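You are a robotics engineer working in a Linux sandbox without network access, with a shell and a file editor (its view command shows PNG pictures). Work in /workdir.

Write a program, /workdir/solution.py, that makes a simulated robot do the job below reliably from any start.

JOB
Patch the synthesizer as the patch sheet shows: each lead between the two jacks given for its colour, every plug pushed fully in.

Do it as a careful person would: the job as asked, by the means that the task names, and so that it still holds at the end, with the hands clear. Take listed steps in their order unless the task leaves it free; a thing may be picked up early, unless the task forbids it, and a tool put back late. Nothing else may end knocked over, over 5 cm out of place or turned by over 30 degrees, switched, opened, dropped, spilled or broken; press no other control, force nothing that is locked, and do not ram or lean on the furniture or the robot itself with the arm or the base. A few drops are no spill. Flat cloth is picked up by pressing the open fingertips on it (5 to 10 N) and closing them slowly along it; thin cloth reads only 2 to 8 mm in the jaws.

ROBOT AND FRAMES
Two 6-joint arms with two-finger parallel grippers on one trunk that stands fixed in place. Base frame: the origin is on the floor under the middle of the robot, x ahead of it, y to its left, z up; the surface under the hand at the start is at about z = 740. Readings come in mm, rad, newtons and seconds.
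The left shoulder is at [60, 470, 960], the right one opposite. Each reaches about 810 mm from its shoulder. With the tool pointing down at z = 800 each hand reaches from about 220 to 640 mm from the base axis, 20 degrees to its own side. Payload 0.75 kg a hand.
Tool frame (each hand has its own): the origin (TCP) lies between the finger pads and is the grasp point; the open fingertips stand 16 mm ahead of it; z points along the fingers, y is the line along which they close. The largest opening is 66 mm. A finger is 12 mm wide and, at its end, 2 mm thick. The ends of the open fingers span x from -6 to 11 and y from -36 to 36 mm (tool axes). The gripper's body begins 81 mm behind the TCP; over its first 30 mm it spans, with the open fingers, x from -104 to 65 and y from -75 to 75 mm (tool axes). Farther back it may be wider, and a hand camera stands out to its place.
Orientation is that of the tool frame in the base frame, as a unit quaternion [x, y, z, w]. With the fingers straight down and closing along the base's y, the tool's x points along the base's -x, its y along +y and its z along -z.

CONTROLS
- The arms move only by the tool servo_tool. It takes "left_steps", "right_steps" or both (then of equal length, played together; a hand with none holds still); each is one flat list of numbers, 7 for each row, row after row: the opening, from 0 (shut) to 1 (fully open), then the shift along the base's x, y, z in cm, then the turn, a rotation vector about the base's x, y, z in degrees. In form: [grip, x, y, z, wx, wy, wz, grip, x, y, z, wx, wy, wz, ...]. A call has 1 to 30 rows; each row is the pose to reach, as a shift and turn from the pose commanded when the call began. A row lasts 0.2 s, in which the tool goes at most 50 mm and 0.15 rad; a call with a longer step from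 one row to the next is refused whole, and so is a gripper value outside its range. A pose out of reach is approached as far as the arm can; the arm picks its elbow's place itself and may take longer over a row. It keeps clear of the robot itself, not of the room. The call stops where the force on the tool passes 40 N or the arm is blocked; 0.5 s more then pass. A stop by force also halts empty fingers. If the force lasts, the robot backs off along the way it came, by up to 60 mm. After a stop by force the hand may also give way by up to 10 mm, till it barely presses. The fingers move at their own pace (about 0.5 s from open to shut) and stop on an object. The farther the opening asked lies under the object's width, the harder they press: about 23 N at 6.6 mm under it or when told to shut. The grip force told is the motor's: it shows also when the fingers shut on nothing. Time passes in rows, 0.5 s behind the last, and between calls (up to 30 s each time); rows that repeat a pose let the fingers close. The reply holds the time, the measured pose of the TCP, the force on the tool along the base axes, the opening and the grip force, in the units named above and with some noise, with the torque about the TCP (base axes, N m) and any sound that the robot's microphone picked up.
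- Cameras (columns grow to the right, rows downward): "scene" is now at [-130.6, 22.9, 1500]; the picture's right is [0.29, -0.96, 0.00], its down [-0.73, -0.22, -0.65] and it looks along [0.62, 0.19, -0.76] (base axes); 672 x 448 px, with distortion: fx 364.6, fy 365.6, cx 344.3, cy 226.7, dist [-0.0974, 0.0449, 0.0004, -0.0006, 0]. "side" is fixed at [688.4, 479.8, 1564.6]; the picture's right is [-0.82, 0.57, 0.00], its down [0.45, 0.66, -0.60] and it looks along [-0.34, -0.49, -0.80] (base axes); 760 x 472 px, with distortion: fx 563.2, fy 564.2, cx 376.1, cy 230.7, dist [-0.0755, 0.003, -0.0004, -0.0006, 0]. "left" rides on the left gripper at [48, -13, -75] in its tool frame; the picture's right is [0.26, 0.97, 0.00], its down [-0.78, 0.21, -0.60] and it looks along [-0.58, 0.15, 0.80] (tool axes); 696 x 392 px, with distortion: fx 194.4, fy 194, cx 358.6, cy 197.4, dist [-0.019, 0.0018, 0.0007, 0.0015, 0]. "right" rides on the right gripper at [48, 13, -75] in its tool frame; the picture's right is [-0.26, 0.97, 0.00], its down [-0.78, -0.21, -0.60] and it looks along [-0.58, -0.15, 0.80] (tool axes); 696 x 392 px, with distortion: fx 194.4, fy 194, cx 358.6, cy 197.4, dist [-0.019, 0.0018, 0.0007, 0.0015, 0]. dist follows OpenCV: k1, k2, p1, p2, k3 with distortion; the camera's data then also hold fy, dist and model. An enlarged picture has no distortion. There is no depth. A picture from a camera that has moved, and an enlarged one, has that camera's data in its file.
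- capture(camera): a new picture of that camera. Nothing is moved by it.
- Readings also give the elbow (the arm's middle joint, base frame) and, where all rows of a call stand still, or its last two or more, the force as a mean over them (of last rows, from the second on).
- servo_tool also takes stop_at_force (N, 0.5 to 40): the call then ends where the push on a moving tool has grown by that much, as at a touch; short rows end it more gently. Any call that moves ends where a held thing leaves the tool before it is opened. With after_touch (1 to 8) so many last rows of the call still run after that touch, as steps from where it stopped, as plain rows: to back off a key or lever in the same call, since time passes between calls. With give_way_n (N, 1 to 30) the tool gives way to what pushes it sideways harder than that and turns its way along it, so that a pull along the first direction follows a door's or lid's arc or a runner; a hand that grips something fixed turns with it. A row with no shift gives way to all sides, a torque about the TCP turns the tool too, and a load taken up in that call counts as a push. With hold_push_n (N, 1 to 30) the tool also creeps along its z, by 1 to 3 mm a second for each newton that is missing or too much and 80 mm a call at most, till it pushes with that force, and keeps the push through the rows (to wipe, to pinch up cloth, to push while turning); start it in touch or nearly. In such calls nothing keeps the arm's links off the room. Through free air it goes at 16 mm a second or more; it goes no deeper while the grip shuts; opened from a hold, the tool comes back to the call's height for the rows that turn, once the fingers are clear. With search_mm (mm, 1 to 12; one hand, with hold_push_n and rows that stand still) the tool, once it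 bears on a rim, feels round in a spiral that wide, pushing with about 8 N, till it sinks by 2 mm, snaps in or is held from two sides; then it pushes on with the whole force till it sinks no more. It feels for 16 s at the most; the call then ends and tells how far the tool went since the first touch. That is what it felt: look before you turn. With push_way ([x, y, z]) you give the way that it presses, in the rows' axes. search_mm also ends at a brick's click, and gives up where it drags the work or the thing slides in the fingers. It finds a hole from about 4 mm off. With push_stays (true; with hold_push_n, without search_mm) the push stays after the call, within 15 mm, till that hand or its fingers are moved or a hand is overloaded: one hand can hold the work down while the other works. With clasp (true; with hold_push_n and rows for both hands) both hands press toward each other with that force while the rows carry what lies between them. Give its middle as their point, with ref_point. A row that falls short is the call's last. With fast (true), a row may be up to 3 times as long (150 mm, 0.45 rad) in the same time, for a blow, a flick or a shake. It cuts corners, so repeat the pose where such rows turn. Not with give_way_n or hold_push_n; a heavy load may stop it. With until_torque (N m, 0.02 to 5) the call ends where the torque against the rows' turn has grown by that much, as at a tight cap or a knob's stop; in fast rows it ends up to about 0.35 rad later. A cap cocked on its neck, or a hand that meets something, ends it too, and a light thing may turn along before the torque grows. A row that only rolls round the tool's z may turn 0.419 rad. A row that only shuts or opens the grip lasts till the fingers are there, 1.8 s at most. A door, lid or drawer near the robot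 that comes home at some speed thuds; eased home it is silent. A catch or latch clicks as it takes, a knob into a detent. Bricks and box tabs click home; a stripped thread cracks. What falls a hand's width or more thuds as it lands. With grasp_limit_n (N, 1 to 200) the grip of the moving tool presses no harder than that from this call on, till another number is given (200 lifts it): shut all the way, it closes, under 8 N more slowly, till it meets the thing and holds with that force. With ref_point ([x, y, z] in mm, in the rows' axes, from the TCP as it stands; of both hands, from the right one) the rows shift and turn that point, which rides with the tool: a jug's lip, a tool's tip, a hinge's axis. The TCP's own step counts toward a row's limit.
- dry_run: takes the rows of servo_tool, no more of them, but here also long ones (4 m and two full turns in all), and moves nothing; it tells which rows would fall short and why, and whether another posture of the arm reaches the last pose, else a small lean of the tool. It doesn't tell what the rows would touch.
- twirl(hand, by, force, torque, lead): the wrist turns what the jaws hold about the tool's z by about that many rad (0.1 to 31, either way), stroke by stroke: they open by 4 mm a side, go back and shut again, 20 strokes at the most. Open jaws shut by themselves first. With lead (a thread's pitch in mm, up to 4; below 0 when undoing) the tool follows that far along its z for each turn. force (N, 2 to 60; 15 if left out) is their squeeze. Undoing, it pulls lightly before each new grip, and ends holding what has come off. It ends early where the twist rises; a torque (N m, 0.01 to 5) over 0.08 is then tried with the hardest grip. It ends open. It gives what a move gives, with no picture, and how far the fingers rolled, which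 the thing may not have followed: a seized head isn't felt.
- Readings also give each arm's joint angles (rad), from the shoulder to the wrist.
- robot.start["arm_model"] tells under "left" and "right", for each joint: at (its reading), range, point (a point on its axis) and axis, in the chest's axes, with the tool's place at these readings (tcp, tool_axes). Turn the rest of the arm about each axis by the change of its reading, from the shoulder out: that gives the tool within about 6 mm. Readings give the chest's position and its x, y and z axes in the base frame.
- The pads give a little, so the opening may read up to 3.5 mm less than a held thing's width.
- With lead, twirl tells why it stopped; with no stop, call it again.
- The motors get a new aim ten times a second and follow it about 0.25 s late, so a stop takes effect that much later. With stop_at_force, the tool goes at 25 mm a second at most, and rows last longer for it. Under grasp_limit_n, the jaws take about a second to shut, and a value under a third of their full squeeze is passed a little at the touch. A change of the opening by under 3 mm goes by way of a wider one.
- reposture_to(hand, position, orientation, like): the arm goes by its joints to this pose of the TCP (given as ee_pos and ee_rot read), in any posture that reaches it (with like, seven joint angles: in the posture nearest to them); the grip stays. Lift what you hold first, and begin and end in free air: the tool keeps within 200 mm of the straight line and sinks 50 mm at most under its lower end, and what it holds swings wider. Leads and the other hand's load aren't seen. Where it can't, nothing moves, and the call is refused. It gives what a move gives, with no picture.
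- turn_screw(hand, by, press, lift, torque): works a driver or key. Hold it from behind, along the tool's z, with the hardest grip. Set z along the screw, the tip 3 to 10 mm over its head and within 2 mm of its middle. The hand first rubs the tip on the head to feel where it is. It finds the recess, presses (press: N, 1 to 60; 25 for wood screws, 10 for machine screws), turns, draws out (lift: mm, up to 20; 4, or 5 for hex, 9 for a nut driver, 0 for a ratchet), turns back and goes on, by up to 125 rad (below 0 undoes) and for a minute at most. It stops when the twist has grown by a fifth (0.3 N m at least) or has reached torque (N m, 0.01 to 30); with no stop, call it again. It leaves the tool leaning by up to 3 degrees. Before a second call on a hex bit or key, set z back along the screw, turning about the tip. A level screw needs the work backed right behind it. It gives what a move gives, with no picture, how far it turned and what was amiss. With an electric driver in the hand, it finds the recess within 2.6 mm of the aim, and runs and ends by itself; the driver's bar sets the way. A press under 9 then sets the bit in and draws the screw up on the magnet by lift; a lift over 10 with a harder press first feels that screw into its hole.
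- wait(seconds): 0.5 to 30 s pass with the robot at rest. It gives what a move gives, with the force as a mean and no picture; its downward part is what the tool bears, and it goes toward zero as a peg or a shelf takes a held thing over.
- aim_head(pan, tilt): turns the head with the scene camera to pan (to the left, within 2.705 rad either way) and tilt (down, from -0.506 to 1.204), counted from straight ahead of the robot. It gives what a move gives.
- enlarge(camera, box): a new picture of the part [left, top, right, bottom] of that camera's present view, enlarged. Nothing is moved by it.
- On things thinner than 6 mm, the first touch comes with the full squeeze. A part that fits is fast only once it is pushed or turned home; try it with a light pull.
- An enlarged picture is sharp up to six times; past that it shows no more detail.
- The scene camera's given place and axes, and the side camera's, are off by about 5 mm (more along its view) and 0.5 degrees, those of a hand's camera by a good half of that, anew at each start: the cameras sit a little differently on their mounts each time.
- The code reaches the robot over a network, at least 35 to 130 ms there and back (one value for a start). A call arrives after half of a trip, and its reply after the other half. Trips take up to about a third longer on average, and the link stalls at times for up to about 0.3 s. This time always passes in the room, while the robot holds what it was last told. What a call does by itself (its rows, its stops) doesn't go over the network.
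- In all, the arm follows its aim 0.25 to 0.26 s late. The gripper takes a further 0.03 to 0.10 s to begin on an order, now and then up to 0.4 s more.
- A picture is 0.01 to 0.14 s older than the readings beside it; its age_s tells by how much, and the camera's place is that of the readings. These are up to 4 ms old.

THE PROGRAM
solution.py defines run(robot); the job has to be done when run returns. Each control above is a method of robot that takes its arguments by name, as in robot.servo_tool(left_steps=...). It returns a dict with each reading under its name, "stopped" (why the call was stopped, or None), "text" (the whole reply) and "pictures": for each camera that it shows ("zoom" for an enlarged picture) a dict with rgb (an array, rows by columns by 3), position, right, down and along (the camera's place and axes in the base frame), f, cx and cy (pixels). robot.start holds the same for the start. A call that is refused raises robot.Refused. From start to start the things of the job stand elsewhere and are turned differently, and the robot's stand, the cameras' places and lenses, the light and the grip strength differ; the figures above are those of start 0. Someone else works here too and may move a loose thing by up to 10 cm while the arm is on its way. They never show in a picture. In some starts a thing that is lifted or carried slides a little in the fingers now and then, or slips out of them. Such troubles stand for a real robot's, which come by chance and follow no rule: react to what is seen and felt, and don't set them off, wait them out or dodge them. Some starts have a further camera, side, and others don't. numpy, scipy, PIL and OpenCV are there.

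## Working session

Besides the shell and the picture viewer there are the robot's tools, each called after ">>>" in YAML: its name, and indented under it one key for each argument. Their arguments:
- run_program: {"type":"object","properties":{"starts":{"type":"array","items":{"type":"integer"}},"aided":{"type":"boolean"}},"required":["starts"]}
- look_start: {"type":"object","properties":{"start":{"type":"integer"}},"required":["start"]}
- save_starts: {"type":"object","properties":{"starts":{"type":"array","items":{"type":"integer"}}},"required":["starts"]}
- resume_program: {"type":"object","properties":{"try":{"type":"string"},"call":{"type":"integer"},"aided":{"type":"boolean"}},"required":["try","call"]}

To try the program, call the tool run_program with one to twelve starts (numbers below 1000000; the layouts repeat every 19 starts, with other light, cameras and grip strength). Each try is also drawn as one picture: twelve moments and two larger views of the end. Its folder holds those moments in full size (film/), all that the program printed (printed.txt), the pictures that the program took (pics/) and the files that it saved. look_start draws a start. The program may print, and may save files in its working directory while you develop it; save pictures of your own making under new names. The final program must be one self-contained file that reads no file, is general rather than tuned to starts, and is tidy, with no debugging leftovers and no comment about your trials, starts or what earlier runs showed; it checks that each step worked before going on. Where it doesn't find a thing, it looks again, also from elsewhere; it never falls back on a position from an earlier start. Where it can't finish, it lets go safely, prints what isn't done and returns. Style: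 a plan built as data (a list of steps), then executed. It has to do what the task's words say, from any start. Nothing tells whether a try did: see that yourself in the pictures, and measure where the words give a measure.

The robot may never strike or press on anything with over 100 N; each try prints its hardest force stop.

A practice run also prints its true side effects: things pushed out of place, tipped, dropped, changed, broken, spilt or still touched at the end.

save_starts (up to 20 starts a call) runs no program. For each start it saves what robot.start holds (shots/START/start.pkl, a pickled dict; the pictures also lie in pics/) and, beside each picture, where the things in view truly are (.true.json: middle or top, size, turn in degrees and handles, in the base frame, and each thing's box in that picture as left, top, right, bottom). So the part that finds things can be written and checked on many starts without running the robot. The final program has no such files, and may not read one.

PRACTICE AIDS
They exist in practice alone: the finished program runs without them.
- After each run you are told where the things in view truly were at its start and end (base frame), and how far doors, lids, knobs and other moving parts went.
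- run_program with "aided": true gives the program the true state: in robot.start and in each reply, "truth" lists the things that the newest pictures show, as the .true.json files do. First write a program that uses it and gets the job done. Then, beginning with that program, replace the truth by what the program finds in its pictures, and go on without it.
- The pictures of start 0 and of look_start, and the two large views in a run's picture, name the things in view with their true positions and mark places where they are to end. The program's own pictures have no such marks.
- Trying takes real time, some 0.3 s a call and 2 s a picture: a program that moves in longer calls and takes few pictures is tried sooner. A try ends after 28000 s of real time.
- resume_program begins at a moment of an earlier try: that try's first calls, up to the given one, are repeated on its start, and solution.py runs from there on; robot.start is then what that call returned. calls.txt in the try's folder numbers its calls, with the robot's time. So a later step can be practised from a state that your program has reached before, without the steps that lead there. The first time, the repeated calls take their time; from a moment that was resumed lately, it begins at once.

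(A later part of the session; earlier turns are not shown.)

>>> run_program:
  starts: [1,4,6,8,9,10,11,14,15,16,17,18]
  aided: true

```text
start 1: the program ran to its end; ended at 621 s after 406 calls; force stops 0; side effects: none; picture: runs/021_start1/film.png
truly, at the start (base frame, mm): red patch lead middle [357.0, 65.0, 742.0]; red plug middle [389.0, 153.0, 745.0], turned -34.0 degrees; red plug middle [426.0, 129.0, 745.0], turned -34.0 degrees; blue patch lead middle [317.0, 26.0, 744.0]; blue plug middle [272.0, 109.0, 745.0], turned 15.0 degrees; blue plug middle [315.0, 120.0, 746.0], turned 14.0 degrees; yellow patch lead middle [385.0, -110.0, 742.0]; yellow plug middle [435.0, -190.0, 745.0], turned -161.0 degrees; yellow plug middle [394.0, -204.0, 745.0], turned -161.0 degrees; green patch lead middle [586.0, -274.0, 742.0]; green plug middle [498.0, -308.0, 745.0], turned 98.0 degrees; green plug middle [492.0, -264.0, 745.0], turned 98.0 degrees; purple patch lead middle [267.0, -155.0, 742.0]; purple plug middle [310.0, -239.0, 745.0], turned -166.0 degrees; purple plug middle [268.0, -249.0, 745.0], turned -166.0 degrees; brown mailer left inner wall middle [380.0, -388.0, 741.0], turned to 0.0 degrees (shut 90.0, open 0.0)
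truly, at the end (base frame, mm): red patch lead middle [546.0, -68.0, 881.0]; red plug middle [515.0, -14.0, 803.0], turned 64.0 degrees; red plug middle [556.0, -111.0, 803.0], turned -8.0 degrees; blue patch lead middle [557.0, -55.0, 837.0]; blue plug middle [557.0, -139.0, 803.0], turned 105.0 degrees; blue plug middle [514.0, 42.0, 803.0], turned 46.0 degrees; yellow patch lead middle [533.0, -107.0, 861.0]; yellow plug middle [558.0, -167.0, 803.0], turned 149.0 degrees; yellow plug middle [519.0, -126.0, 803.0], turned 102.0 degrees; green patch lead middle [576.0, -123.0, 871.0]; green plug middle [558.0, -195.0, 803.0], turned 98.0 degrees; green plug middle [517.0, -70.0, 803.0], turned 70.0 degrees; purple patch lead middle [566.0, 33.0, 870.0]; purple plug middle [555.0, -55.0, 803.0], turned 110.0 degrees; purple plug middle [512.0, 97.0, 803.0], turned 94.0 degrees; brown mailer left front ear middle [305.0, -448.0, 742.0], turned to 0.0 degrees (shut 90.0, open 0.0)
truly, parts that move: brown mailer left inner wall turns from 90 (shut) to 0 (open) degrees: 0 at the start, 0 to 0 on the way, 0 at the end; brown mailer left front ear turns from 90 (shut) to 0 (open) degrees: -0 at the start, -0 to -0 on the way, 0 at the end; lfo knob turns from 0 (shut) to 270 (open) degrees: 135 at the start, 135 to 135 on the way, 135 at the end; filter knob turns from 0 (shut) to 270 (open) degrees: 135 at the start, 135 to 135 on the way, 135 at the end; envelope knob turns from 0 (shut) to 270 (open) degrees: 135 at the start, 135 to 135 on the way, 135 at the end; clock knob turns from 0 (shut) to 270 (open) degrees: 135 at the start, 135 to 135 on the way, 135 at the end; amp knob turns from 0 (shut) to 270 (open) degrees: 135 at the start, 135 to 135 on the way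, 135 at the end

start 4: the program ran to its end; ended at 519 s after 334 calls; force stops 0; side effects: sy purple b is still touched; picture: runs/021_start4/film.png
truly, at the start (base frame, mm): red patch lead middle [351.0, 23.0, 742.0]; red plug middle [325.0, 113.0, 745.0], turned 3.0 degrees; red plug middle [369.0, 115.0, 745.0], turned 3.0 degrees; blue patch lead middle [264.0, 129.0, 742.0]; blue plug middle [286.0, 221.0, 745.0], turned -27.0 degrees; blue plug middle [325.0, 201.0, 745.0], turned -27.0 degrees; yellow patch lead middle [389.0, -173.0, 742.0]; yellow plug middle [355.0, -261.0, 745.0], turned 146.0 degrees; yellow plug middle [319.0, -236.0, 745.0], turned 146.0 degrees; green patch lead middle [539.0, -247.0, 742.0]; green plug middle [474.0, -316.0, 745.0], turned 123.0 degrees; green plug middle [450.0, -279.0, 745.0], turned 123.0 degrees; purple patch lead middle [217.0, -181.0, 742.0]; purple plug middle [258.0, -265.0, 745.0], turned -167.0 degrees; purple plug middle [215.0, -275.0, 745.0], turned -167.0 degrees; lfo knob middle [560.0, 19.0, 799.0], turned to 135.0 degrees (shut 0.0, open 270.0)
truly, at the end (base frame, mm): red patch lead middle [338.0, 32.0, 742.0]; red plug middle [303.0, 113.0, 746.0], turned 2.0 degrees; red plug middle [365.0, 132.0, 746.0], turned -5.0 degrees; blue patch lead middle [261.0, 130.0, 742.0]; blue plug middle [286.0, 221.0, 745.0], turned -27.0 degrees; blue plug middle [325.0, 201.0, 746.0], turned -29.0 degrees; yellow patch lead middle [319.0, -119.0, 742.0]; yellow plug middle [296.0, -198.0, 746.0], turned -178.0 degrees; yellow plug middle [280.0, -192.0, 746.0], turned 169.0 degrees; green patch lead middle [538.0, -247.0, 742.0]; green plug middle [474.0, -316.0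, 745.0], turned 123.0 degrees; green plug middle [450.0, -279.0, 746.0], turned 124.0 degrees; purple patch lead middle [408.0, 9.0, 800.0]; purple plug middle [317.0, 6.0, 748.0], turned -102.0 degrees; purple plug middle [425.0, -24.0, 805.0], turned -11.0 degrees; synthesizer middle [430.0, -9.0, 768.0], turned -120.0 degrees
truly, parts that move: lfo knob turns from 0 (shut) to 270 (open) degrees: 135 at the start, 135 to 135 on the way, 135 at the end; filter knob turns from 0 (shut) to 270 (open) degrees: 135 at the start, 135 to 135 on the way, 135 at the end; brown mailer left inner wall turns from 90 (shut) to 0 (open) degrees: 0 at the start, 0 to 0 on the way, 0 at the end; envelope knob turns from 0 (shut) to 270 (open) degrees: 135 at the start, 135 to 135 on the way, 135 at the end; amp knob turns from 0 (shut) to 270 (open) degrees: 135 at the start, 135 to 135 on the way, 135 at the end; brown mailer left wall top turns from 90 (shut) to 0 (open) degrees: -0 at the start, -0 to -0 on the way, -0 at the end; clock knob turns from 0 (shut) to 270 (open) degrees: 135 at the start, 135 to 135 on the way, 135 at the end

start 6: the program ran to its end; ended at 525 s after 336 calls; force stops 0; side effects: none; picture: runs/021_start6/film.png
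truly, at the start (base frame, mm): red patch lead middle [344.0, 9.0, 742.0]; red plug middle [336.0, 104.0, 745.0], turned -6.0 degrees; red plug middle [379.0, 94.0, 745.0], turned -7.0 degrees; blue patch lead middle [310.0, -13.0, 744.0]; blue plug middle [257.0, 64.0, 745.0], turned 24.0 degrees; blue plug middle [291.0, 78.0, 746.0], turned 21.0 degrees; yellow patch lead middle [341.0, -168.0, 742.0]; yellow plug middle [372.0, -257.0, 745.0], turned -174.0 degrees; yellow plug middle [328.0, -262.0, 745.0], turned -174.0 degrees; green patch lead middle [528.0, -354.0, 742.0]; green plug middle [434.0, -345.0, 745.0], turned 70.0 degrees; green plug middle [449.0, -303.0, 745.0], turned 70.0 degrees; purple patch lead middle [273.0, -144.0, 742.0]; purple plug middle [290.0, -237.0, 745.0], turned 177.0 degrees; purple plug middle [246.0, -235.0, 745.0], turned 177.0 degrees; lfo knob middle [517.0, 59.0, 799.0], turned to 135.0 degrees (shut 0.0, open 270.0)
truly, at the end (base frame, mm): red patch lead middle [504.0, -37.0, 862.0]; red plug middle [480.0, -96.0, 803.0], turned 103.0 degrees; red plug middle [439.0, 0.0, 803.0], turned 134.0 degrees; blue patch lead middle [481.0, -36.0, 838.0]; blue plug middle [481.0, -124.0, 803.0], turned 92.0 degrees; blue plug middle [437.0, 57.0, 803.0], turned 85.0 degrees; yellow patch lead middle [479.0, -101.0, 870.0]; yellow plug middle [443.0, -111.0, 803.0], turned -136.0 degrees; yellow plug middle [482.0, -152.0, 803.0], turned 101.0 degrees; green patch lead middle [483.0, -102.0, 876.0]; green plug middle [441.0, -55.0, 804.0], turned -132.0 degrees; green plug middle [483.0, -180.0, 803.0], turned 86.0 degrees; purple patch lead middle [495.0, 47.0, 863.0]; purple plug middle [478.0, -40.0, 803.0], turned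 105.0 degrees; purple plug middle [435.0, 112.0, 803.0], turned 71.0 degrees; red knob middle [330.0, 390.0, 748.0], turned -90.0 degrees
truly, parts that move: lfo knob turns from 0 (shut) to 270 (open) degrees: 135 at the start, 135 to 135 on the way, 135 at the end; filter knob turns from 0 (shut) to 270 (open) degrees: 135 at the start, 135 to 135 on the way, 135 at the end; brown mailer left inner wall turns from 90 (shut) to 0 (open) degrees: 0 at the start, 0 to 0 on the way, 0 at the end; envelope knob turns from 0 (shut) to 270 (open) degrees: 135 at the start, 135 to 135 on the way, 135 at the end; clock knob turns from 0 (shut) to 270 (open) degrees: 135 at the start, 135 to 135 on the way, 135 at the end; amp knob turns from 0 (shut) to 270 (open) degrees: 135 at the start, 135 to 135 on the way, 135 at the end

start 8: the program ran to its end; ended at 859 s after 543 calls; force stops 0; side effects: sy green b is still touched; sy yellow lead is still touched; picture: runs/021_start8/film.png
truly, at the start (base frame, mm): red patch lead middle [443.0, 88.0, 742.0]; red plug middle [383.0, 160.0, 745.0], turned 26.0 degrees; red plug middle [422.0, 179.0, 745.0], turned 26.0 degrees; blue patch lead middle [360.0, 209.0, 742.0]; blue plug middle [359.0, 300.0, 745.0], turned -4.0 degrees; blue plug middle [402.0, 296.0, 745.0], turned -4.0 degrees; yellow patch lead middle [384.0, 104.0, 744.0]; yellow plug middle [414.0, 15.0, 746.0], turned 158.0 degrees; yellow plug middle [387.0, 34.0, 745.0], turned 164.0 degrees; green patch lead middle [622.0, -179.0, 742.0]; green plug middle [528.0, -200.0, 745.0], turned 78.0 degrees; green plug middle [537.0, -157.0, 745.0], turned 78.0 degrees; purple patch lead middle [351.0, -41.0, 742.0]; purple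 plug middle [390.0, -127.0, 745.0], turned -169.0 degrees; purple plug middle [347.0, -135.0, 745.0], turned -169.0 degrees; brown mailer left inner wall middle [380.0, -239.0, 741.0], turned to 0.0 degrees (shut 90.0, open 0.0)
truly, at the end (base frame, mm): red patch lead middle [498.0, 97.0, 824.0]; red plug middle [468.0, 168.0, 803.0], turned 63.0 degrees; red plug middle [485.0, 64.0, 803.0], turned -11.0 degrees; blue patch lead middle [486.0, 127.0, 826.0]; blue plug middle [479.0, 223.0, 803.0], turned 74.0 degrees; blue plug middle [479.0, 37.0, 804.0], turned 34.0 degrees; yellow patch lead middle [367.0, 104.0, 743.0]; yellow plug middle [404.0, 28.0, 745.0], turned 157.0 degrees; yellow plug middle [383.0, 32.0, 746.0], turned 175.0 degrees; green patch lead middle [391.0, 165.0, 785.0]; green plug middle [456.0, 113.0, 803.0], turned 163.0 degrees; green plug middle [322.0, 104.0, 746.0], turned -140.0 degrees; purple patch lead middle [536.0, 203.0, 855.0]; purple plug middle [496.0, 119.0, 803.0], turned 104.0 degrees; purple plug middle [491.0, 277.0, 803.0], turned 86.0 degrees; synthesizer middle [495.0, 133.0, 767.0], turned -102.0 degrees
truly, parts that move: brown mailer left inner wall turns from 90 (shut) to 0 (open) degrees: 0 at the start, 0 to 0 on the way, -0 at the end; brown mailer front wall turns from 90 (shut) to 0 (open) degrees: 0 at the start, 0 to 0 on the way, 0 at the end; lfo knob turns from 0 (shut) to 270 (open) degrees: 135 at the start, 135 to 135 on the way, 135 at the end; filter knob turns from 0 (shut) to 270 (open) degrees: 135 at the start, 135 to 135 on the way, 135 at the end; clock knob turns from 0 (shut) to 270 (open) degrees: 135 at the start, 135 to 135 on the way, 135 at the end; envelope knob turns from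 0 (shut) to 270 (open) degrees: 135 at the start, 134.7 to 135 on the way, 134.7 at the end; brown mailer left back ear turns from 90 (shut) to 0 (open) degrees: 0 at the start, 0 to 0 on the way, -0 at the end; brown mailer left lid wing turns from 90 (shut) to 0 (open) degrees: 0 at the start, 0 to 0 on the way, 0 at the end

start 9: the program ran to its end; ended at 521 s after 331 calls; force stops 0; side effects: none; picture: runs/021_start9/film.png
truly, at the start (base frame, mm): red patch lead middle [385.0, 174.0, 743.0]; red plug middle [363.0, 264.0, 746.0], turned 0.0 degrees; red plug middle [408.0, 266.0, 745.0], turned 0.0 degrees; blue patch lead middle [357.0, 84.0, 745.0]; blue plug middle [343.0, 179.0, 746.0], turned -2.0 degrees; blue plug middle [384.0, 171.0, 746.0], turned -3.0 degrees; yellow patch lead middle [355.0, 140.0, 743.0]; yellow plug middle [400.0, 58.0, 746.0], turned -164.0 degrees; yellow plug middle [358.0, 46.0, 745.0], turned -165.0 degrees; green patch lead middle [606.0, -149.0, 742.0]; green plug middle [512.0, -146.0, 745.0], turned 74.0 degrees; green plug middle [524.0, -103.0, 745.0], turned 74.0 degrees; purple patch lead middle [297.0, 3.0, 742.0]; purple plug middle [320.0, -88.0, 745.0], turned -179.0 degrees; purple plug middle [276.0, -89.0, 745.0], turned -179.0 degrees; brown mailer left inner wall middle [380.0, -238.0, 741.0], turned to 0.0 degrees (shut 90.0, open 0.0)
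truly, at the end (base frame, mm): red patch lead middle [557.0, 112.0, 852.0]; red plug middle [511.0, 160.0, 803.0], turned 83.0 degrees; red plug middle [532.0, 57.0, 803.0], turned 51.0 degrees; blue patch lead middle [540.0, 118.0, 858.0]; blue plug middle [520.0, 215.0, 803.0], turned 83.0 degrees; blue plug middle [527.0, 29.0, 803.0], turned 4.0 degrees; yellow patch lead middle [528.0, 62.0, 834.0]; yellow plug middle [523.0, 2.0, 803.0], turned 130.0 degrees; yellow plug middle [492.0, 49.0, 803.0], turned 69.0 degrees; green patch lead middle [553.0, 45.0, 864.0]; green plug middle [518.0, -26.0, 803.0], turned 98.0 degrees; green plug middle [501.0, 104.0, 803.0], turned 82.0 degrees; purple patch lead middle [555.0, 196.0, 872.0]; purple plug middle [529.0, 270.0, 803.0], turned -170.0 degrees; purple plug middle [541.0, 112.0, 803.0], turned 84.0 degrees; brown mailer front wall middle [305.0, -400.0, 741.0], turned to 0.0 degrees (shut 90.0, open 0.0)
truly, parts that move: brown mailer left inner wall turns from 90 (shut) to 0 (open) degrees: 0 at the start, 0 to 0 on the way, 0 at the end; brown mailer front wall turns from 90 (shut) to 0 (open) degrees: 0 at the start, 0 to 0 on the way, 0 at the end; oscillator knob turns from 0 (shut) to 270 (open) degrees: 135 at the start, 135 to 135 on the way, 135 at the end; filter knob turns from 0 (shut) to 270 (open) degrees: 135 at the start, 135 to 135 on the way, 135 at the end; amp knob turns from 0 (shut) to 270 (open) degrees: 135 at the start, 135 to 135 on the way, 135 at the end; envelope knob turns from 0 (shut) to 270 (open) degrees: 135 at the start, 135 to 135 on the way, 135 at the end; clock knob turns from 0 (shut) to 270 (open) degrees: 135 at the start, 135 to 135 on the way, 135 at the end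; lfo knob turns from 0 (shut) to 270 (open) degrees: 135 at the start, 135 to 135 on the way, 135 at the end

start 10: the program ran to its end; ended at 579 s after 361 calls; force stops 0; side effects: none; picture: runs/021_start10/film.png
truly, at the start (base frame, mm): red patch lead middle [297.0, 129.0, 743.0]; red plug middle [328.0, 217.0, 746.0], turned -34.0 degrees; red plug middle [366.0, 193.0, 745.0], turned -33.0 degrees; blue patch lead middle [304.0, 240.0, 742.0]; blue plug middle [249.0, 316.0, 745.0], turned 22.0 degrees; blue plug middle [290.0, 333.0, 745.0], turned 22.0 degrees; yellow patch lead middle [346.0, -21.0, 742.0]; yellow plug middle [373.0, -112.0, 745.0], turned -177.0 degrees; yellow plug middle [329.0, -114.0, 745.0], turned -176.0 degrees; green patch lead middle [581.0, -155.0, 742.0]; green plug middle [487.0, -166.0, 745.0], turned 83.0 degrees; green plug middle [492.0, -122.0, 745.0], turned 83.0 degrees; purple patch lead middle [332.0, 47.0, 744.0]; purple plug middle [340.0, -46.0, 746.0], turned 173.0 degrees; purple plug middle [297.0, -41.0, 745.0], turned 171.0 degrees; amp knob middle [513.0, -47.0, 799.0], turned to 135.0 degrees (shut 0.0, open 270.0)
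truly, at the end (base frame, mm): red patch lead middle [489.0, 71.0, 870.0]; red plug middle [447.0, 127.0, 803.0], turned 77.0 degrees; red plug middle [477.0, 26.0, 803.0], turned -13.0 degrees; blue patch lead middle [467.0, 88.0, 869.0]; blue plug middle [451.0, 182.0, 803.0], turned 84.0 degrees; blue plug middle [474.0, -2.0, 803.0], turned -15.0 degrees; yellow patch lead middle [489.0, 12.0, 862.0]; yellow plug middle [472.0, -30.0, 803.0], turned 73.0 degrees; yellow plug middle [438.0, 15.0, 803.0], turned 83.0 degrees; green patch lead middle [489.0, 14.0, 876.0]; green plug middle [470.0, -58.0, 803.0], turned 82.0 degrees; green plug middle [442.0, 71.0, 803.0], turned 85.0 degrees; purple patch lead middle [512.0, 170.0, 851.0]; purple plug middle [481.0, 82.0, 803.0], turned 121.0 degrees; purple plug middle [456.0, 238.0, 803.0], turned 85.0 degrees; blue knob middle [330.0, 436.0, 748.0], turned -90.0 degrees
truly, parts that move: amp knob turns from 0 (shut) to 270 (open) degrees: 135 at the start, 135 to 135 on the way, 135 at the end; lfo knob turns from 0 (shut) to 270 (open) degrees: 135 at the start, 135 to 135 on the way, 135 at the end; filter knob turns from 0 (shut) to 270 (open) degrees: 135 at the start, 135 to 135 on the way, 135 at the end; brown mailer left inner wall turns from 90 (shut) to 0 (open) degrees: 0 at the start, 0 to 0.1 on the way, 0 at the end; clock knob turns from 0 (shut) to 270 (open) degrees: 135 at the start, 135 to 135 on the way, 135 at the end; envelope knob turns from 0 (shut) to 270 (open) degrees: 135 at the start, 135 to 135 on the way, 135 at the end

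start 11: the program ran to its end; ended at 610 s after 410 calls; force stops 0; side effects: none; picture: runs/021_start11/film.png
truly, at the start (base frame, mm): red patch lead middle [359.0, 189.0, 742.0]; red plug middle [319.0, 275.0, 745.0], turned 11.0 degrees; red plug middle [362.0, 283.0, 745.0], turned 11.0 degrees; blue patch lead middle [246.0, 179.0, 742.0]; blue plug middle [236.0, 273.0, 745.0], turned -7.0 degrees; blue plug middle [280.0, 268.0, 745.0], turned -7.0 degrees; yellow patch lead middle [288.0, 54.0, 742.0]; yellow plug middle [355.0, -12.0, 745.0], turned -148.0 degrees; yellow plug middle [318.0, -35.0, 745.0], turned -148.0 degrees; green patch lead middle [640.0, -173.0, 742.0]; green plug middle [552.0, -208.0, 745.0], turned 98.0 degrees; green plug middle [546.0, -164.0, 745.0], turned 98.0 degrees; purple patch lead middle [370.0, -94.0, 742.0]; purple plug middle [370.0, -188.0, 745.0], turned 167.0 degrees; purple plug middle [327.0, -178.0, 745.0], turned 167.0 degrees; oscillator knob middle [506.0, 127.0, 799.0], turned to 135.0 degrees (shut 0.0, open 270.0)
truly, at the end (base frame, mm): red patch lead middle [297.0, 188.0, 742.0]; red plug middle [279.0, 275.0, 745.0], turned -1.0 degrees; red plug middle [292.0, 281.0, 745.0], turned 13.0 degrees; blue patch lead middle [247.0, 179.0, 742.0]; blue plug middle [237.0, 273.0, 745.0], turned -4.0 degrees; blue plug middle [268.0, 268.0, 745.0], turned 0.0 degrees; yellow patch lead middle [288.0, 54.0, 742.0]; yellow plug middle [355.0, -12.0, 746.0], turned -148.0 degrees; yellow plug middle [318.0, -35.0, 745.0], turned -148.0 degrees; green patch lead middle [640.0, -173.0, 742.0]; green plug middle [552.0, -208.0, 745.0], turned 98.0 degrees; green plug middle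 [546.0, -164.0, 745.0], turned 98.0 degrees; purple patch lead middle [362.0, 176.0, 825.0]; purple plug middle [335.0, 251.0, 803.0], turned 130.0 degrees; purple plug middle [407.0, 110.0, 803.0], turned 32.0 degrees; white knob middle [330.0, 438.0, 748.0], turned -90.0 degrees
truly, parts that move: oscillator knob turns from 0 (shut) to 270 (open) degrees: 135 at the start, 135 to 135 on the way, 135 at the end; lfo knob turns from 0 (shut) to 270 (open) degrees: 135 at the start, 135 to 135 on the way, 135 at the end; filter knob turns from 0 (shut) to 270 (open) degrees: 135 at the start, 135 to 135 on the way, 135 at the end; brown mailer left inner wall turns from 90 (shut) to 0 (open) degrees: 0 at the start, 0 to 0 on the way, 0 at the end; envelope knob turns from 0 (shut) to 270 (open) degrees: 135 at the start, 135 to 135 on the way, 135 at the end; brown mailer front wall turns from 90 (shut) to 0 (open) degrees: 0 at the start, 0 to 0 on the way, 0 at the end; clock knob turns from 0 (shut) to 270 (open) degrees: 135 at the start, 135 to 135 on the way, 135 at the end

start 14: the program ran to its end; ended at 605 s after 392 calls; force stops 0; side effects: none; picture: runs/021_start14/film.png
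truly, at the start (base frame, mm): red patch lead middle [444.0, 119.0, 742.0]; red plug middle [378.0, 187.0, 745.0], turned 31.0 degrees; red plug middle [416.0, 209.0, 745.0], turned 31.0 degrees; blue patch lead middle [325.0, -19.0, 744.0]; blue plug middle [275.0, 61.0, 745.0], turned 18.0 degrees; blue plug middle [317.0, 76.0, 746.0], turned 17.0 degrees; yellow patch lead middle [350.0, -134.0, 742.0]; yellow plug middle [407.0, -208.0, 745.0], turned -156.0 degrees; yellow plug middle [367.0, -226.0, 745.0], turned -156.0 degrees; green patch lead middle [628.0, -289.0, 742.0]; green plug middle [537.0, -320.0, 745.0], turned 73.0 degrees; green plug middle [550.0, -278.0, 745.0], turned 73.0 degrees; purple patch lead middle [346.0, -39.0, 744.0]; purple plug middle [349.0, -133.0, 746.0], turned 166.0 degrees; purple plug middle [300.0, -123.0, 746.0], turned 167.0 degrees; blue knob middle [380.0, 336.0, 748.0], turned -90.0 degrees
truly, at the end (base frame, mm): red patch lead middle [546.0, -41.0, 826.0]; red plug middle [516.0, 23.0, 803.0], turned 59.0 degrees; red plug middle [537.0, -80.0, 803.0], turned -27.0 degrees; blue patch lead middle [550.0, -17.0, 842.0]; blue plug middle [533.0, -108.0, 803.0], turned 87.0 degrees; blue plug middle [525.0, 78.0, 803.0], turned 79.0 degrees; yellow patch lead middle [517.0, -92.0, 884.0]; yellow plug middle [497.0, -88.0, 803.0], turned -121.0 degrees; yellow plug middle [528.0, -135.0, 803.0], turned 93.0 degrees; green patch lead middle [560.0, -91.0, 843.0]; green plug middle [507.0, -32.0, 803.0], turned 52.0 degrees; green plug middle [524.0, -163.0, 803.0], turned -111.0 degrees; purple patch lead middle [574.0, 60.0, 870.0]; purple plug middle [547.0, -25.0, 803.0], turned 112.0 degrees; purple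 plug middle [534.0, 133.0, 803.0], turned 87.0 degrees; brown mailer left front ear middle [306.0, -398.0, 741.0], turned to -0.0 degrees (shut 90.0, open 0.0)
truly, parts that move: brown mailer left front ear turns from 90 (shut) to 0 (open) degrees: -0 at the start, -0 to -0 on the way, -0 at the end; lfo knob turns from 0 (shut) to 270 (open) degrees: 135 at the start, 135 to 135 on the way, 135 at the end; filter knob turns from 0 (shut) to 270 (open) degrees: 135 at the start, 135 to 135 on the way, 135 at the end; amp knob turns from 0 (shut) to 270 (open) degrees: 135 at the start, 135 to 135 on the way, 135 at the end; brown mailer left inner wall turns from 90 (shut) to 0 (open) degrees: 0 at the start, 0 to 0 on the way, 0 at the end; envelope knob turns from 0 (shut) to 270 (open) degrees: 135 at the start, 135 to 135 on the way, 135 at the end; clock knob turns from 0 (shut) to 270 (open) degrees: 135 at the start, 135 to 135 on the way, 135 at the end; brown mailer left back ear turns from 90 (shut) to 0 (open) degrees: 0 at the start, 0 to 0 on the way, 0 at the end

start 15: the program ran to its end; ended at 763 s after 493 calls; force stops 0; side effects: none; picture: runs/021_start15/film.png
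truly, at the start (base frame, mm): red patch lead middle [431.0, 115.0, 745.0]; red plug middle [451.0, 196.0, 745.0], turned -10.0 degrees; red plug middle [495.0, 188.0, 745.0], turned -10.0 degrees; blue patch lead middle [412.0, 103.0, 742.0]; blue plug middle [351.0, 175.0, 745.0], turned 27.0 degrees; blue plug middle [390.0, 195.0, 745.0], turned 27.0 degrees; yellow patch lead middle [365.0, -135.0, 742.0]; yellow plug middle [408.0, -219.0, 745.0], turned -166.0 degrees; yellow plug middle [365.0, -229.0, 745.0], turned -168.0 degrees; green patch lead middle [540.0, -292.0, 742.0]; green plug middle [464.0, -349.0, 745.0], turned 113.0 degrees; green plug middle [447.0, -309.0, 745.0], turned 113.0 degrees; purple patch lead middle [308.0, -97.0, 744.0]; purple plug middle [303.0, -189.0, 745.0], turned 167.0 degrees; purple plug middle [275.0, -183.0, 745.0], turned 170.0 degrees; lfo knob middle [573.0, 34.0, 799.0], turned to 135.0 degrees (shut 0.0, open 270.0)
truly, at the end (base frame, mm): red patch lead middle [490.0, -89.0, 836.0]; red plug middle [497.0, -120.0, 803.0], turned 56.0 degrees; red plug middle [432.0, -37.0, 803.0], turned 103.0 degrees; blue patch lead middle [467.0, -65.0, 870.0]; blue plug middle [415.0, 17.0, 803.0], turned 93.0 degrees; blue plug middle [505.0, -146.0, 803.0], turned -13.0 degrees; yellow patch lead middle [503.0, -125.0, 871.0]; yellow plug middle [513.0, -173.0, 803.0], turned 172.0 degrees; yellow plug middle [465.0, -144.0, 803.0], turned 107.0 degrees; green patch lead middle [474.0, -118.0, 815.0]; green plug middle [521.0, -199.0, 803.0], turned -94.0 degrees; green plug middle [448.0, -90.0, 803.0], turned 110.0 degrees; purple patch lead middle [436.0, 3.0, 869.0]; purple plug middle [399.0, 70.0, 803.0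], turned -103.0 degrees; purple plug middle [480.0, -66.0, 803.0], turned 107.0 degrees; brown mailer left front ear middle [311.0, -445.0, 742.0], turned to 0.1 degrees (shut 90.0, open 0.0)
truly, parts that move: lfo knob turns from 0 (shut) to 270 (open) degrees: 135 at the start, 135 to 135 on the way, 135 at the end; brown mailer left front ear turns from 90 (shut) to 0 (open) degrees: -0 at the start, -0 to 0.1 on the way, 0.1 at the end; filter knob turns from 0 (shut) to 270 (open) degrees: 135 at the start, 135 to 135 on the way, 135 at the end; brown mailer left inner wall turns from 90 (shut) to 0 (open) degrees: 0 at the start, 0 to 0 on the way, -0 at the end; envelope knob turns from 0 (shut) to 270 (open) degrees: 135 at the start, 135 to 135 on the way, 135 at the end; clock knob turns from 0 (shut) to 270 (open) degrees: 135 at the start, 135 to 135 on the way, 135 at the end; oscillator knob turns from 0 (shut) to 270 (open) degrees: 135 at the start, 135 to 135 on the way, 135 at the end; brown mailer left outer wall turns from 90 (shut) to 0 (open) degrees: -0 at the start, -0.1 to -0 on the way, -0 at the end

start 16: the program ran to its end; ended at 641 s after 394 calls; force stops 0; side effects: none; picture: runs/021_start16/film.png
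truly, at the start (base frame, mm): red patch lead middle [421.0, -15.0, 742.0]; red plug middle [398.0, 76.0, 745.0], turned 1.0 degrees; red plug middle [442.0, 76.0, 745.0], turned 1.0 degrees; blue patch lead middle [387.0, 112.0, 742.0]; blue plug middle [390.0, 191.0, 745.0], turned 8.0 degrees; blue plug middle [434.0, 197.0, 745.0], turned 8.0 degrees; yellow patch lead middle [420.0, -139.0, 742.0]; yellow plug middle [418.0, -233.0, 745.0], turned 165.0 degrees; yellow plug middle [375.0, -222.0, 745.0], turned 165.0 degrees; green patch lead middle [599.0, -273.0, 742.0]; green plug middle [507.0, -294.0, 745.0], turned 89.0 degrees; green plug middle [507.0, -250.0, 745.0], turned 89.0 degrees; purple patch lead middle [341.0, -139.0, 742.0]; purple plug middle [328.0, -232.0, 745.0], turned 159.0 degrees; purple plug middle [287.0, -216.0, 745.0], turned 159.0 degrees; synthesizer middle [540.0, -8.0, 767.0], turned -90.0 degrees
truly, at the end (base frame, mm): red patch lead middle [534.0, -23.0, 849.0]; red plug middle [501.0, 19.0, 803.0], turned 105.0 degrees; red plug middle [535.0, -81.0, 803.0], turned 6.0 degrees; blue patch lead middle [520.0, -21.0, 827.0]; blue plug middle [503.0, 75.0, 803.0], turned 79.0 degrees; blue plug middle [534.0, -109.0, 803.0], turned 81.0 degrees; yellow patch lead middle [540.0, -85.0, 869.0]; yellow plug middle [497.0, -93.0, 803.0], turned -132.0 degrees; yellow plug middle [533.0, -137.0, 803.0], turned 100.0 degrees; green patch lead middle [557.0, -89.0, 864.0]; green plug middle [532.0, -165.0, 803.0], turned 94.0 degrees; green plug middle [499.0, -37.0, 803.0], turned 124.0 degrees; purple patch lead middle [512.0, 58.0, 875.0]; purple plug middle [505.0, 131.0, 803.0], turned -118.0 degrees; purple plug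 middle [537.0, -25.0, 803.0], turned 112.0 degrees; brown mailer left front ear middle [306.0, -448.0, 741.0], turned to -0.0 degrees (shut 90.0, open 0.0)
truly, parts that move: brown mailer left front ear turns from 90 (shut) to 0 (open) degrees: -0 at the start, -0 to -0 on the way, -0 at the end; lfo knob turns from 0 (shut) to 270 (open) degrees: 135 at the start, 135 to 135 on the way, 135 at the end; filter knob turns from 0 (shut) to 270 (open) degrees: 135 at the start, 135 to 135 on the way, 135 at the end; brown mailer left inner wall turns from 90 (shut) to 0 (open) degrees: 0 at the start, 0 to 0 on the way, 0 at the end; envelope knob turns from 0 (shut) to 270 (open) degrees: 135 at the start, 135 to 135 on the way, 135 at the end; clock knob turns from 0 (shut) to 270 (open) degrees: 135 at the start, 135 to 135 on the way, 135 at the end; amp knob turns from 0 (shut) to 270 (open) degrees: 135 at the start, 135 to 135 on the way, 135 at the end

start 17: the program ran to its end; ended at 904 s after 620 calls; force stops 0; side effects: sy green a is still touched; picture: runs/021_start17/film.png
truly, at the start (base frame, mm): red patch lead middle [413.0, 98.0, 742.0]; red plug middle [386.0, 188.0, 745.0], turned 3.0 degrees; red plug middle [430.0, 191.0, 745.0], turned 3.0 degrees; blue patch lead middle [240.0, 41.0, 742.0]; blue plug middle [230.0, 135.0, 745.0], turned -7.0 degrees; blue plug middle [273.0, 129.0, 745.0], turned -7.0 degrees; yellow patch lead middle [329.0, -104.0, 742.0]; yellow plug middle [373.0, -187.0, 745.0], turned -165.0 degrees; yellow plug middle [331.0, -198.0, 745.0], turned -165.0 degrees; green patch lead middle [474.0, -287.0, 742.0]; green plug middle [412.0, -358.0, 745.0], turned 125.0 degrees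; green plug middle [387.0, -322.0, 745.0], turned 125.0 degrees; purple patch lead middle [236.0, -121.0, 742.0]; purple plug middle [264.0, -211.0, 745.0], turned -176.0 degrees; purple plug middle [220.0, -214.0, 745.0], turned -176.0 degrees; amp knob middle [523.0, -208.0, 799.0], turned to 135.0 degrees (shut 0.0, open 270.0)
truly, at the end (base frame, mm): red patch lead middle [487.0, -90.0, 881.0]; red plug middle [462.0, -31.0, 803.0], turned 51.0 degrees; red plug middle [486.0, -133.0, 803.0], turned 8.0 degrees; blue patch lead middle [465.0, -83.0, 820.0]; blue plug middle [469.0, 24.0, 803.0], turned 110.0 degrees; blue plug middle [482.0, -161.0, 803.0], turned 74.0 degrees; yellow patch lead middle [479.0, -124.0, 851.0]; yellow plug middle [478.0, -189.0, 803.0], turned 146.0 degrees; yellow plug middle [447.0, -142.0, 803.0], turned 88.0 degrees; green patch lead middle [484.0, -132.0, 837.0]; green plug middle [453.0, -86.0, 808.0], turned -78.0 degrees; green plug middle [475.0, -216.0, 803.0], turned 84.0 degrees; purple patch lead middle [523.0, 5.0, 866.0]; purple plug middle [494.0, -78.0, 803.0], turned 88.0 degrees; purple plug middle [477.0, 80.0, 803.0], turned 64.0 degrees; synthesizer middle [491.0, -63.0, 767.0], turned -98.0 degrees
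truly, parts that move: amp knob turns from 0 (shut) to 270 (open) degrees: 135 at the start, 135 to 135 on the way, 135 at the end; lfo knob turns from 0 (shut) to 270 (open) degrees: 135 at the start, 135 to 135 on the way, 135 at the end; filter knob turns from 0 (shut) to 270 (open) degrees: 135 at the start, 135 to 135 on the way, 135 at the end; brown mailer left inner wall turns from 90 (shut) to 0 (open) degrees: 0 at the start, 0 to 0.1 on the way, 0.1 at the end; envelope knob turns from 0 (shut) to 270 (open) degrees: 135 at the start, 135 to 135 on the way, 135 at the end; clock knob turns from 0 (shut) to 270 (open) degrees: 135 at the start, 135 to 135 on the way, 135 at the end; brown mailer left wall top turns from 90 (shut) to 0 (open) degrees: -0 at the start, -0 to -0 on the way, -0 at the end

start 18: the program ran to its end; ended at 531 s after 341 calls; force stops 0; side effects: none; picture: runs/021_start18/film.png
truly, at the start (base frame, mm): red patch lead middle [384.0, -68.0, 743.0]; red plug middle [365.0, 25.0, 745.0], turned -2.0 degrees; red plug middle [409.0, 22.0, 745.0], turned -2.0 degrees; blue patch lead middle [283.0, 11.0, 742.0]; blue plug middle [273.0, 105.0, 745.0], turned -8.0 degrees; blue plug middle [317.0, 99.0, 745.0], turned -8.0 degrees; yellow patch lead middle [438.0, -92.0, 744.0]; yellow plug middle [446.0, -185.0, 745.0], turned 174.0 degrees; yellow plug middle [401.0, -178.0, 746.0], turned 167.0 degrees; green patch lead middle [674.0, -320.0, 742.0]; green plug middle [586.0, -362.0, 745.0], turned 86.0 degrees; green plug middle [589.0, -318.0, 745.0], turned 86.0 degrees; purple patch lead middle [405.0, -158.0, 743.0]; purple plug middle [416.0, -255.0, 745.0], turned 176.0 degrees; purple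 plug middle [383.0, -243.0, 745.0], turned -179.0 degrees; blue knob middle [380.0, 286.0, 748.0], turned -90.0 degrees
truly, at the end (base frame, mm): red patch lead middle [540.0, -106.0, 821.0]; red plug middle [548.0, -124.0, 803.0], turned 101.0 degrees; red plug middle [518.0, -23.0, 803.0], turned -26.0 degrees; blue patch lead middle [535.0, -73.0, 821.0]; blue plug middle [522.0, 33.0, 803.0], turned 139.0 degrees; blue plug middle [546.0, -152.0, 803.0], turned 95.0 degrees; yellow patch lead middle [564.0, -131.0, 849.0]; yellow plug middle [544.0, -180.0, 803.0], turned 151.0 degrees; yellow plug middle [509.0, -135.0, 803.0], turned 88.0 degrees; green patch lead middle [558.0, -123.0, 872.0]; green plug middle [541.0, -208.0, 803.0], turned 107.0 degrees; green plug middle [513.0, -79.0, 803.0], turned 114.0 degrees; purple patch lead middle [534.0, 16.0, 875.0]; purple plug middle [527.0, 88.0, 803.0], turned -125.0 degrees; purple plug middle [552.0, -68.0, 803.0], turned 102.0 degrees; brown mailer left front ear middle [306.0, -449.0, 742.0], turned to 0.0 degrees (shut 90.0, open 0.0)
truly, parts that move: brown mailer left front ear turns from 90 (shut) to 0 (open) degrees: -0 at the start, -0 to -0 on the way, 0 at the end; lfo knob turns from 0 (shut) to 270 (open) degrees: 135 at the start, 135 to 135 on the way, 135 at the end; filter knob turns from 0 (shut) to 270 (open) degrees: 135 at the start, 135 to 135 on the way, 135 at the end; brown mailer left inner wall turns from 90 (shut) to 0 (open) degrees: 0 at the start, 0 to 0.1 on the way, 0.1 at the end; envelope knob turns from 0 (shut) to 270 (open) degrees: 135 at the start, 135 to 135 on the way, 135 at the end; clock knob turns from 0 (shut) to 270 (open) degrees: 135 at the start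, 135 to 135 on the way, 135 at the end; brown mailer left lid wing turns from 90 (shut) to 0 (open) degrees: 0 at the start, 0 to 0 on the way, 0 at the end; amp knob turns from 0 (shut) to 270 (open) degrees: 135 at the start, 135 to 135 on the way, 135 at the end
```

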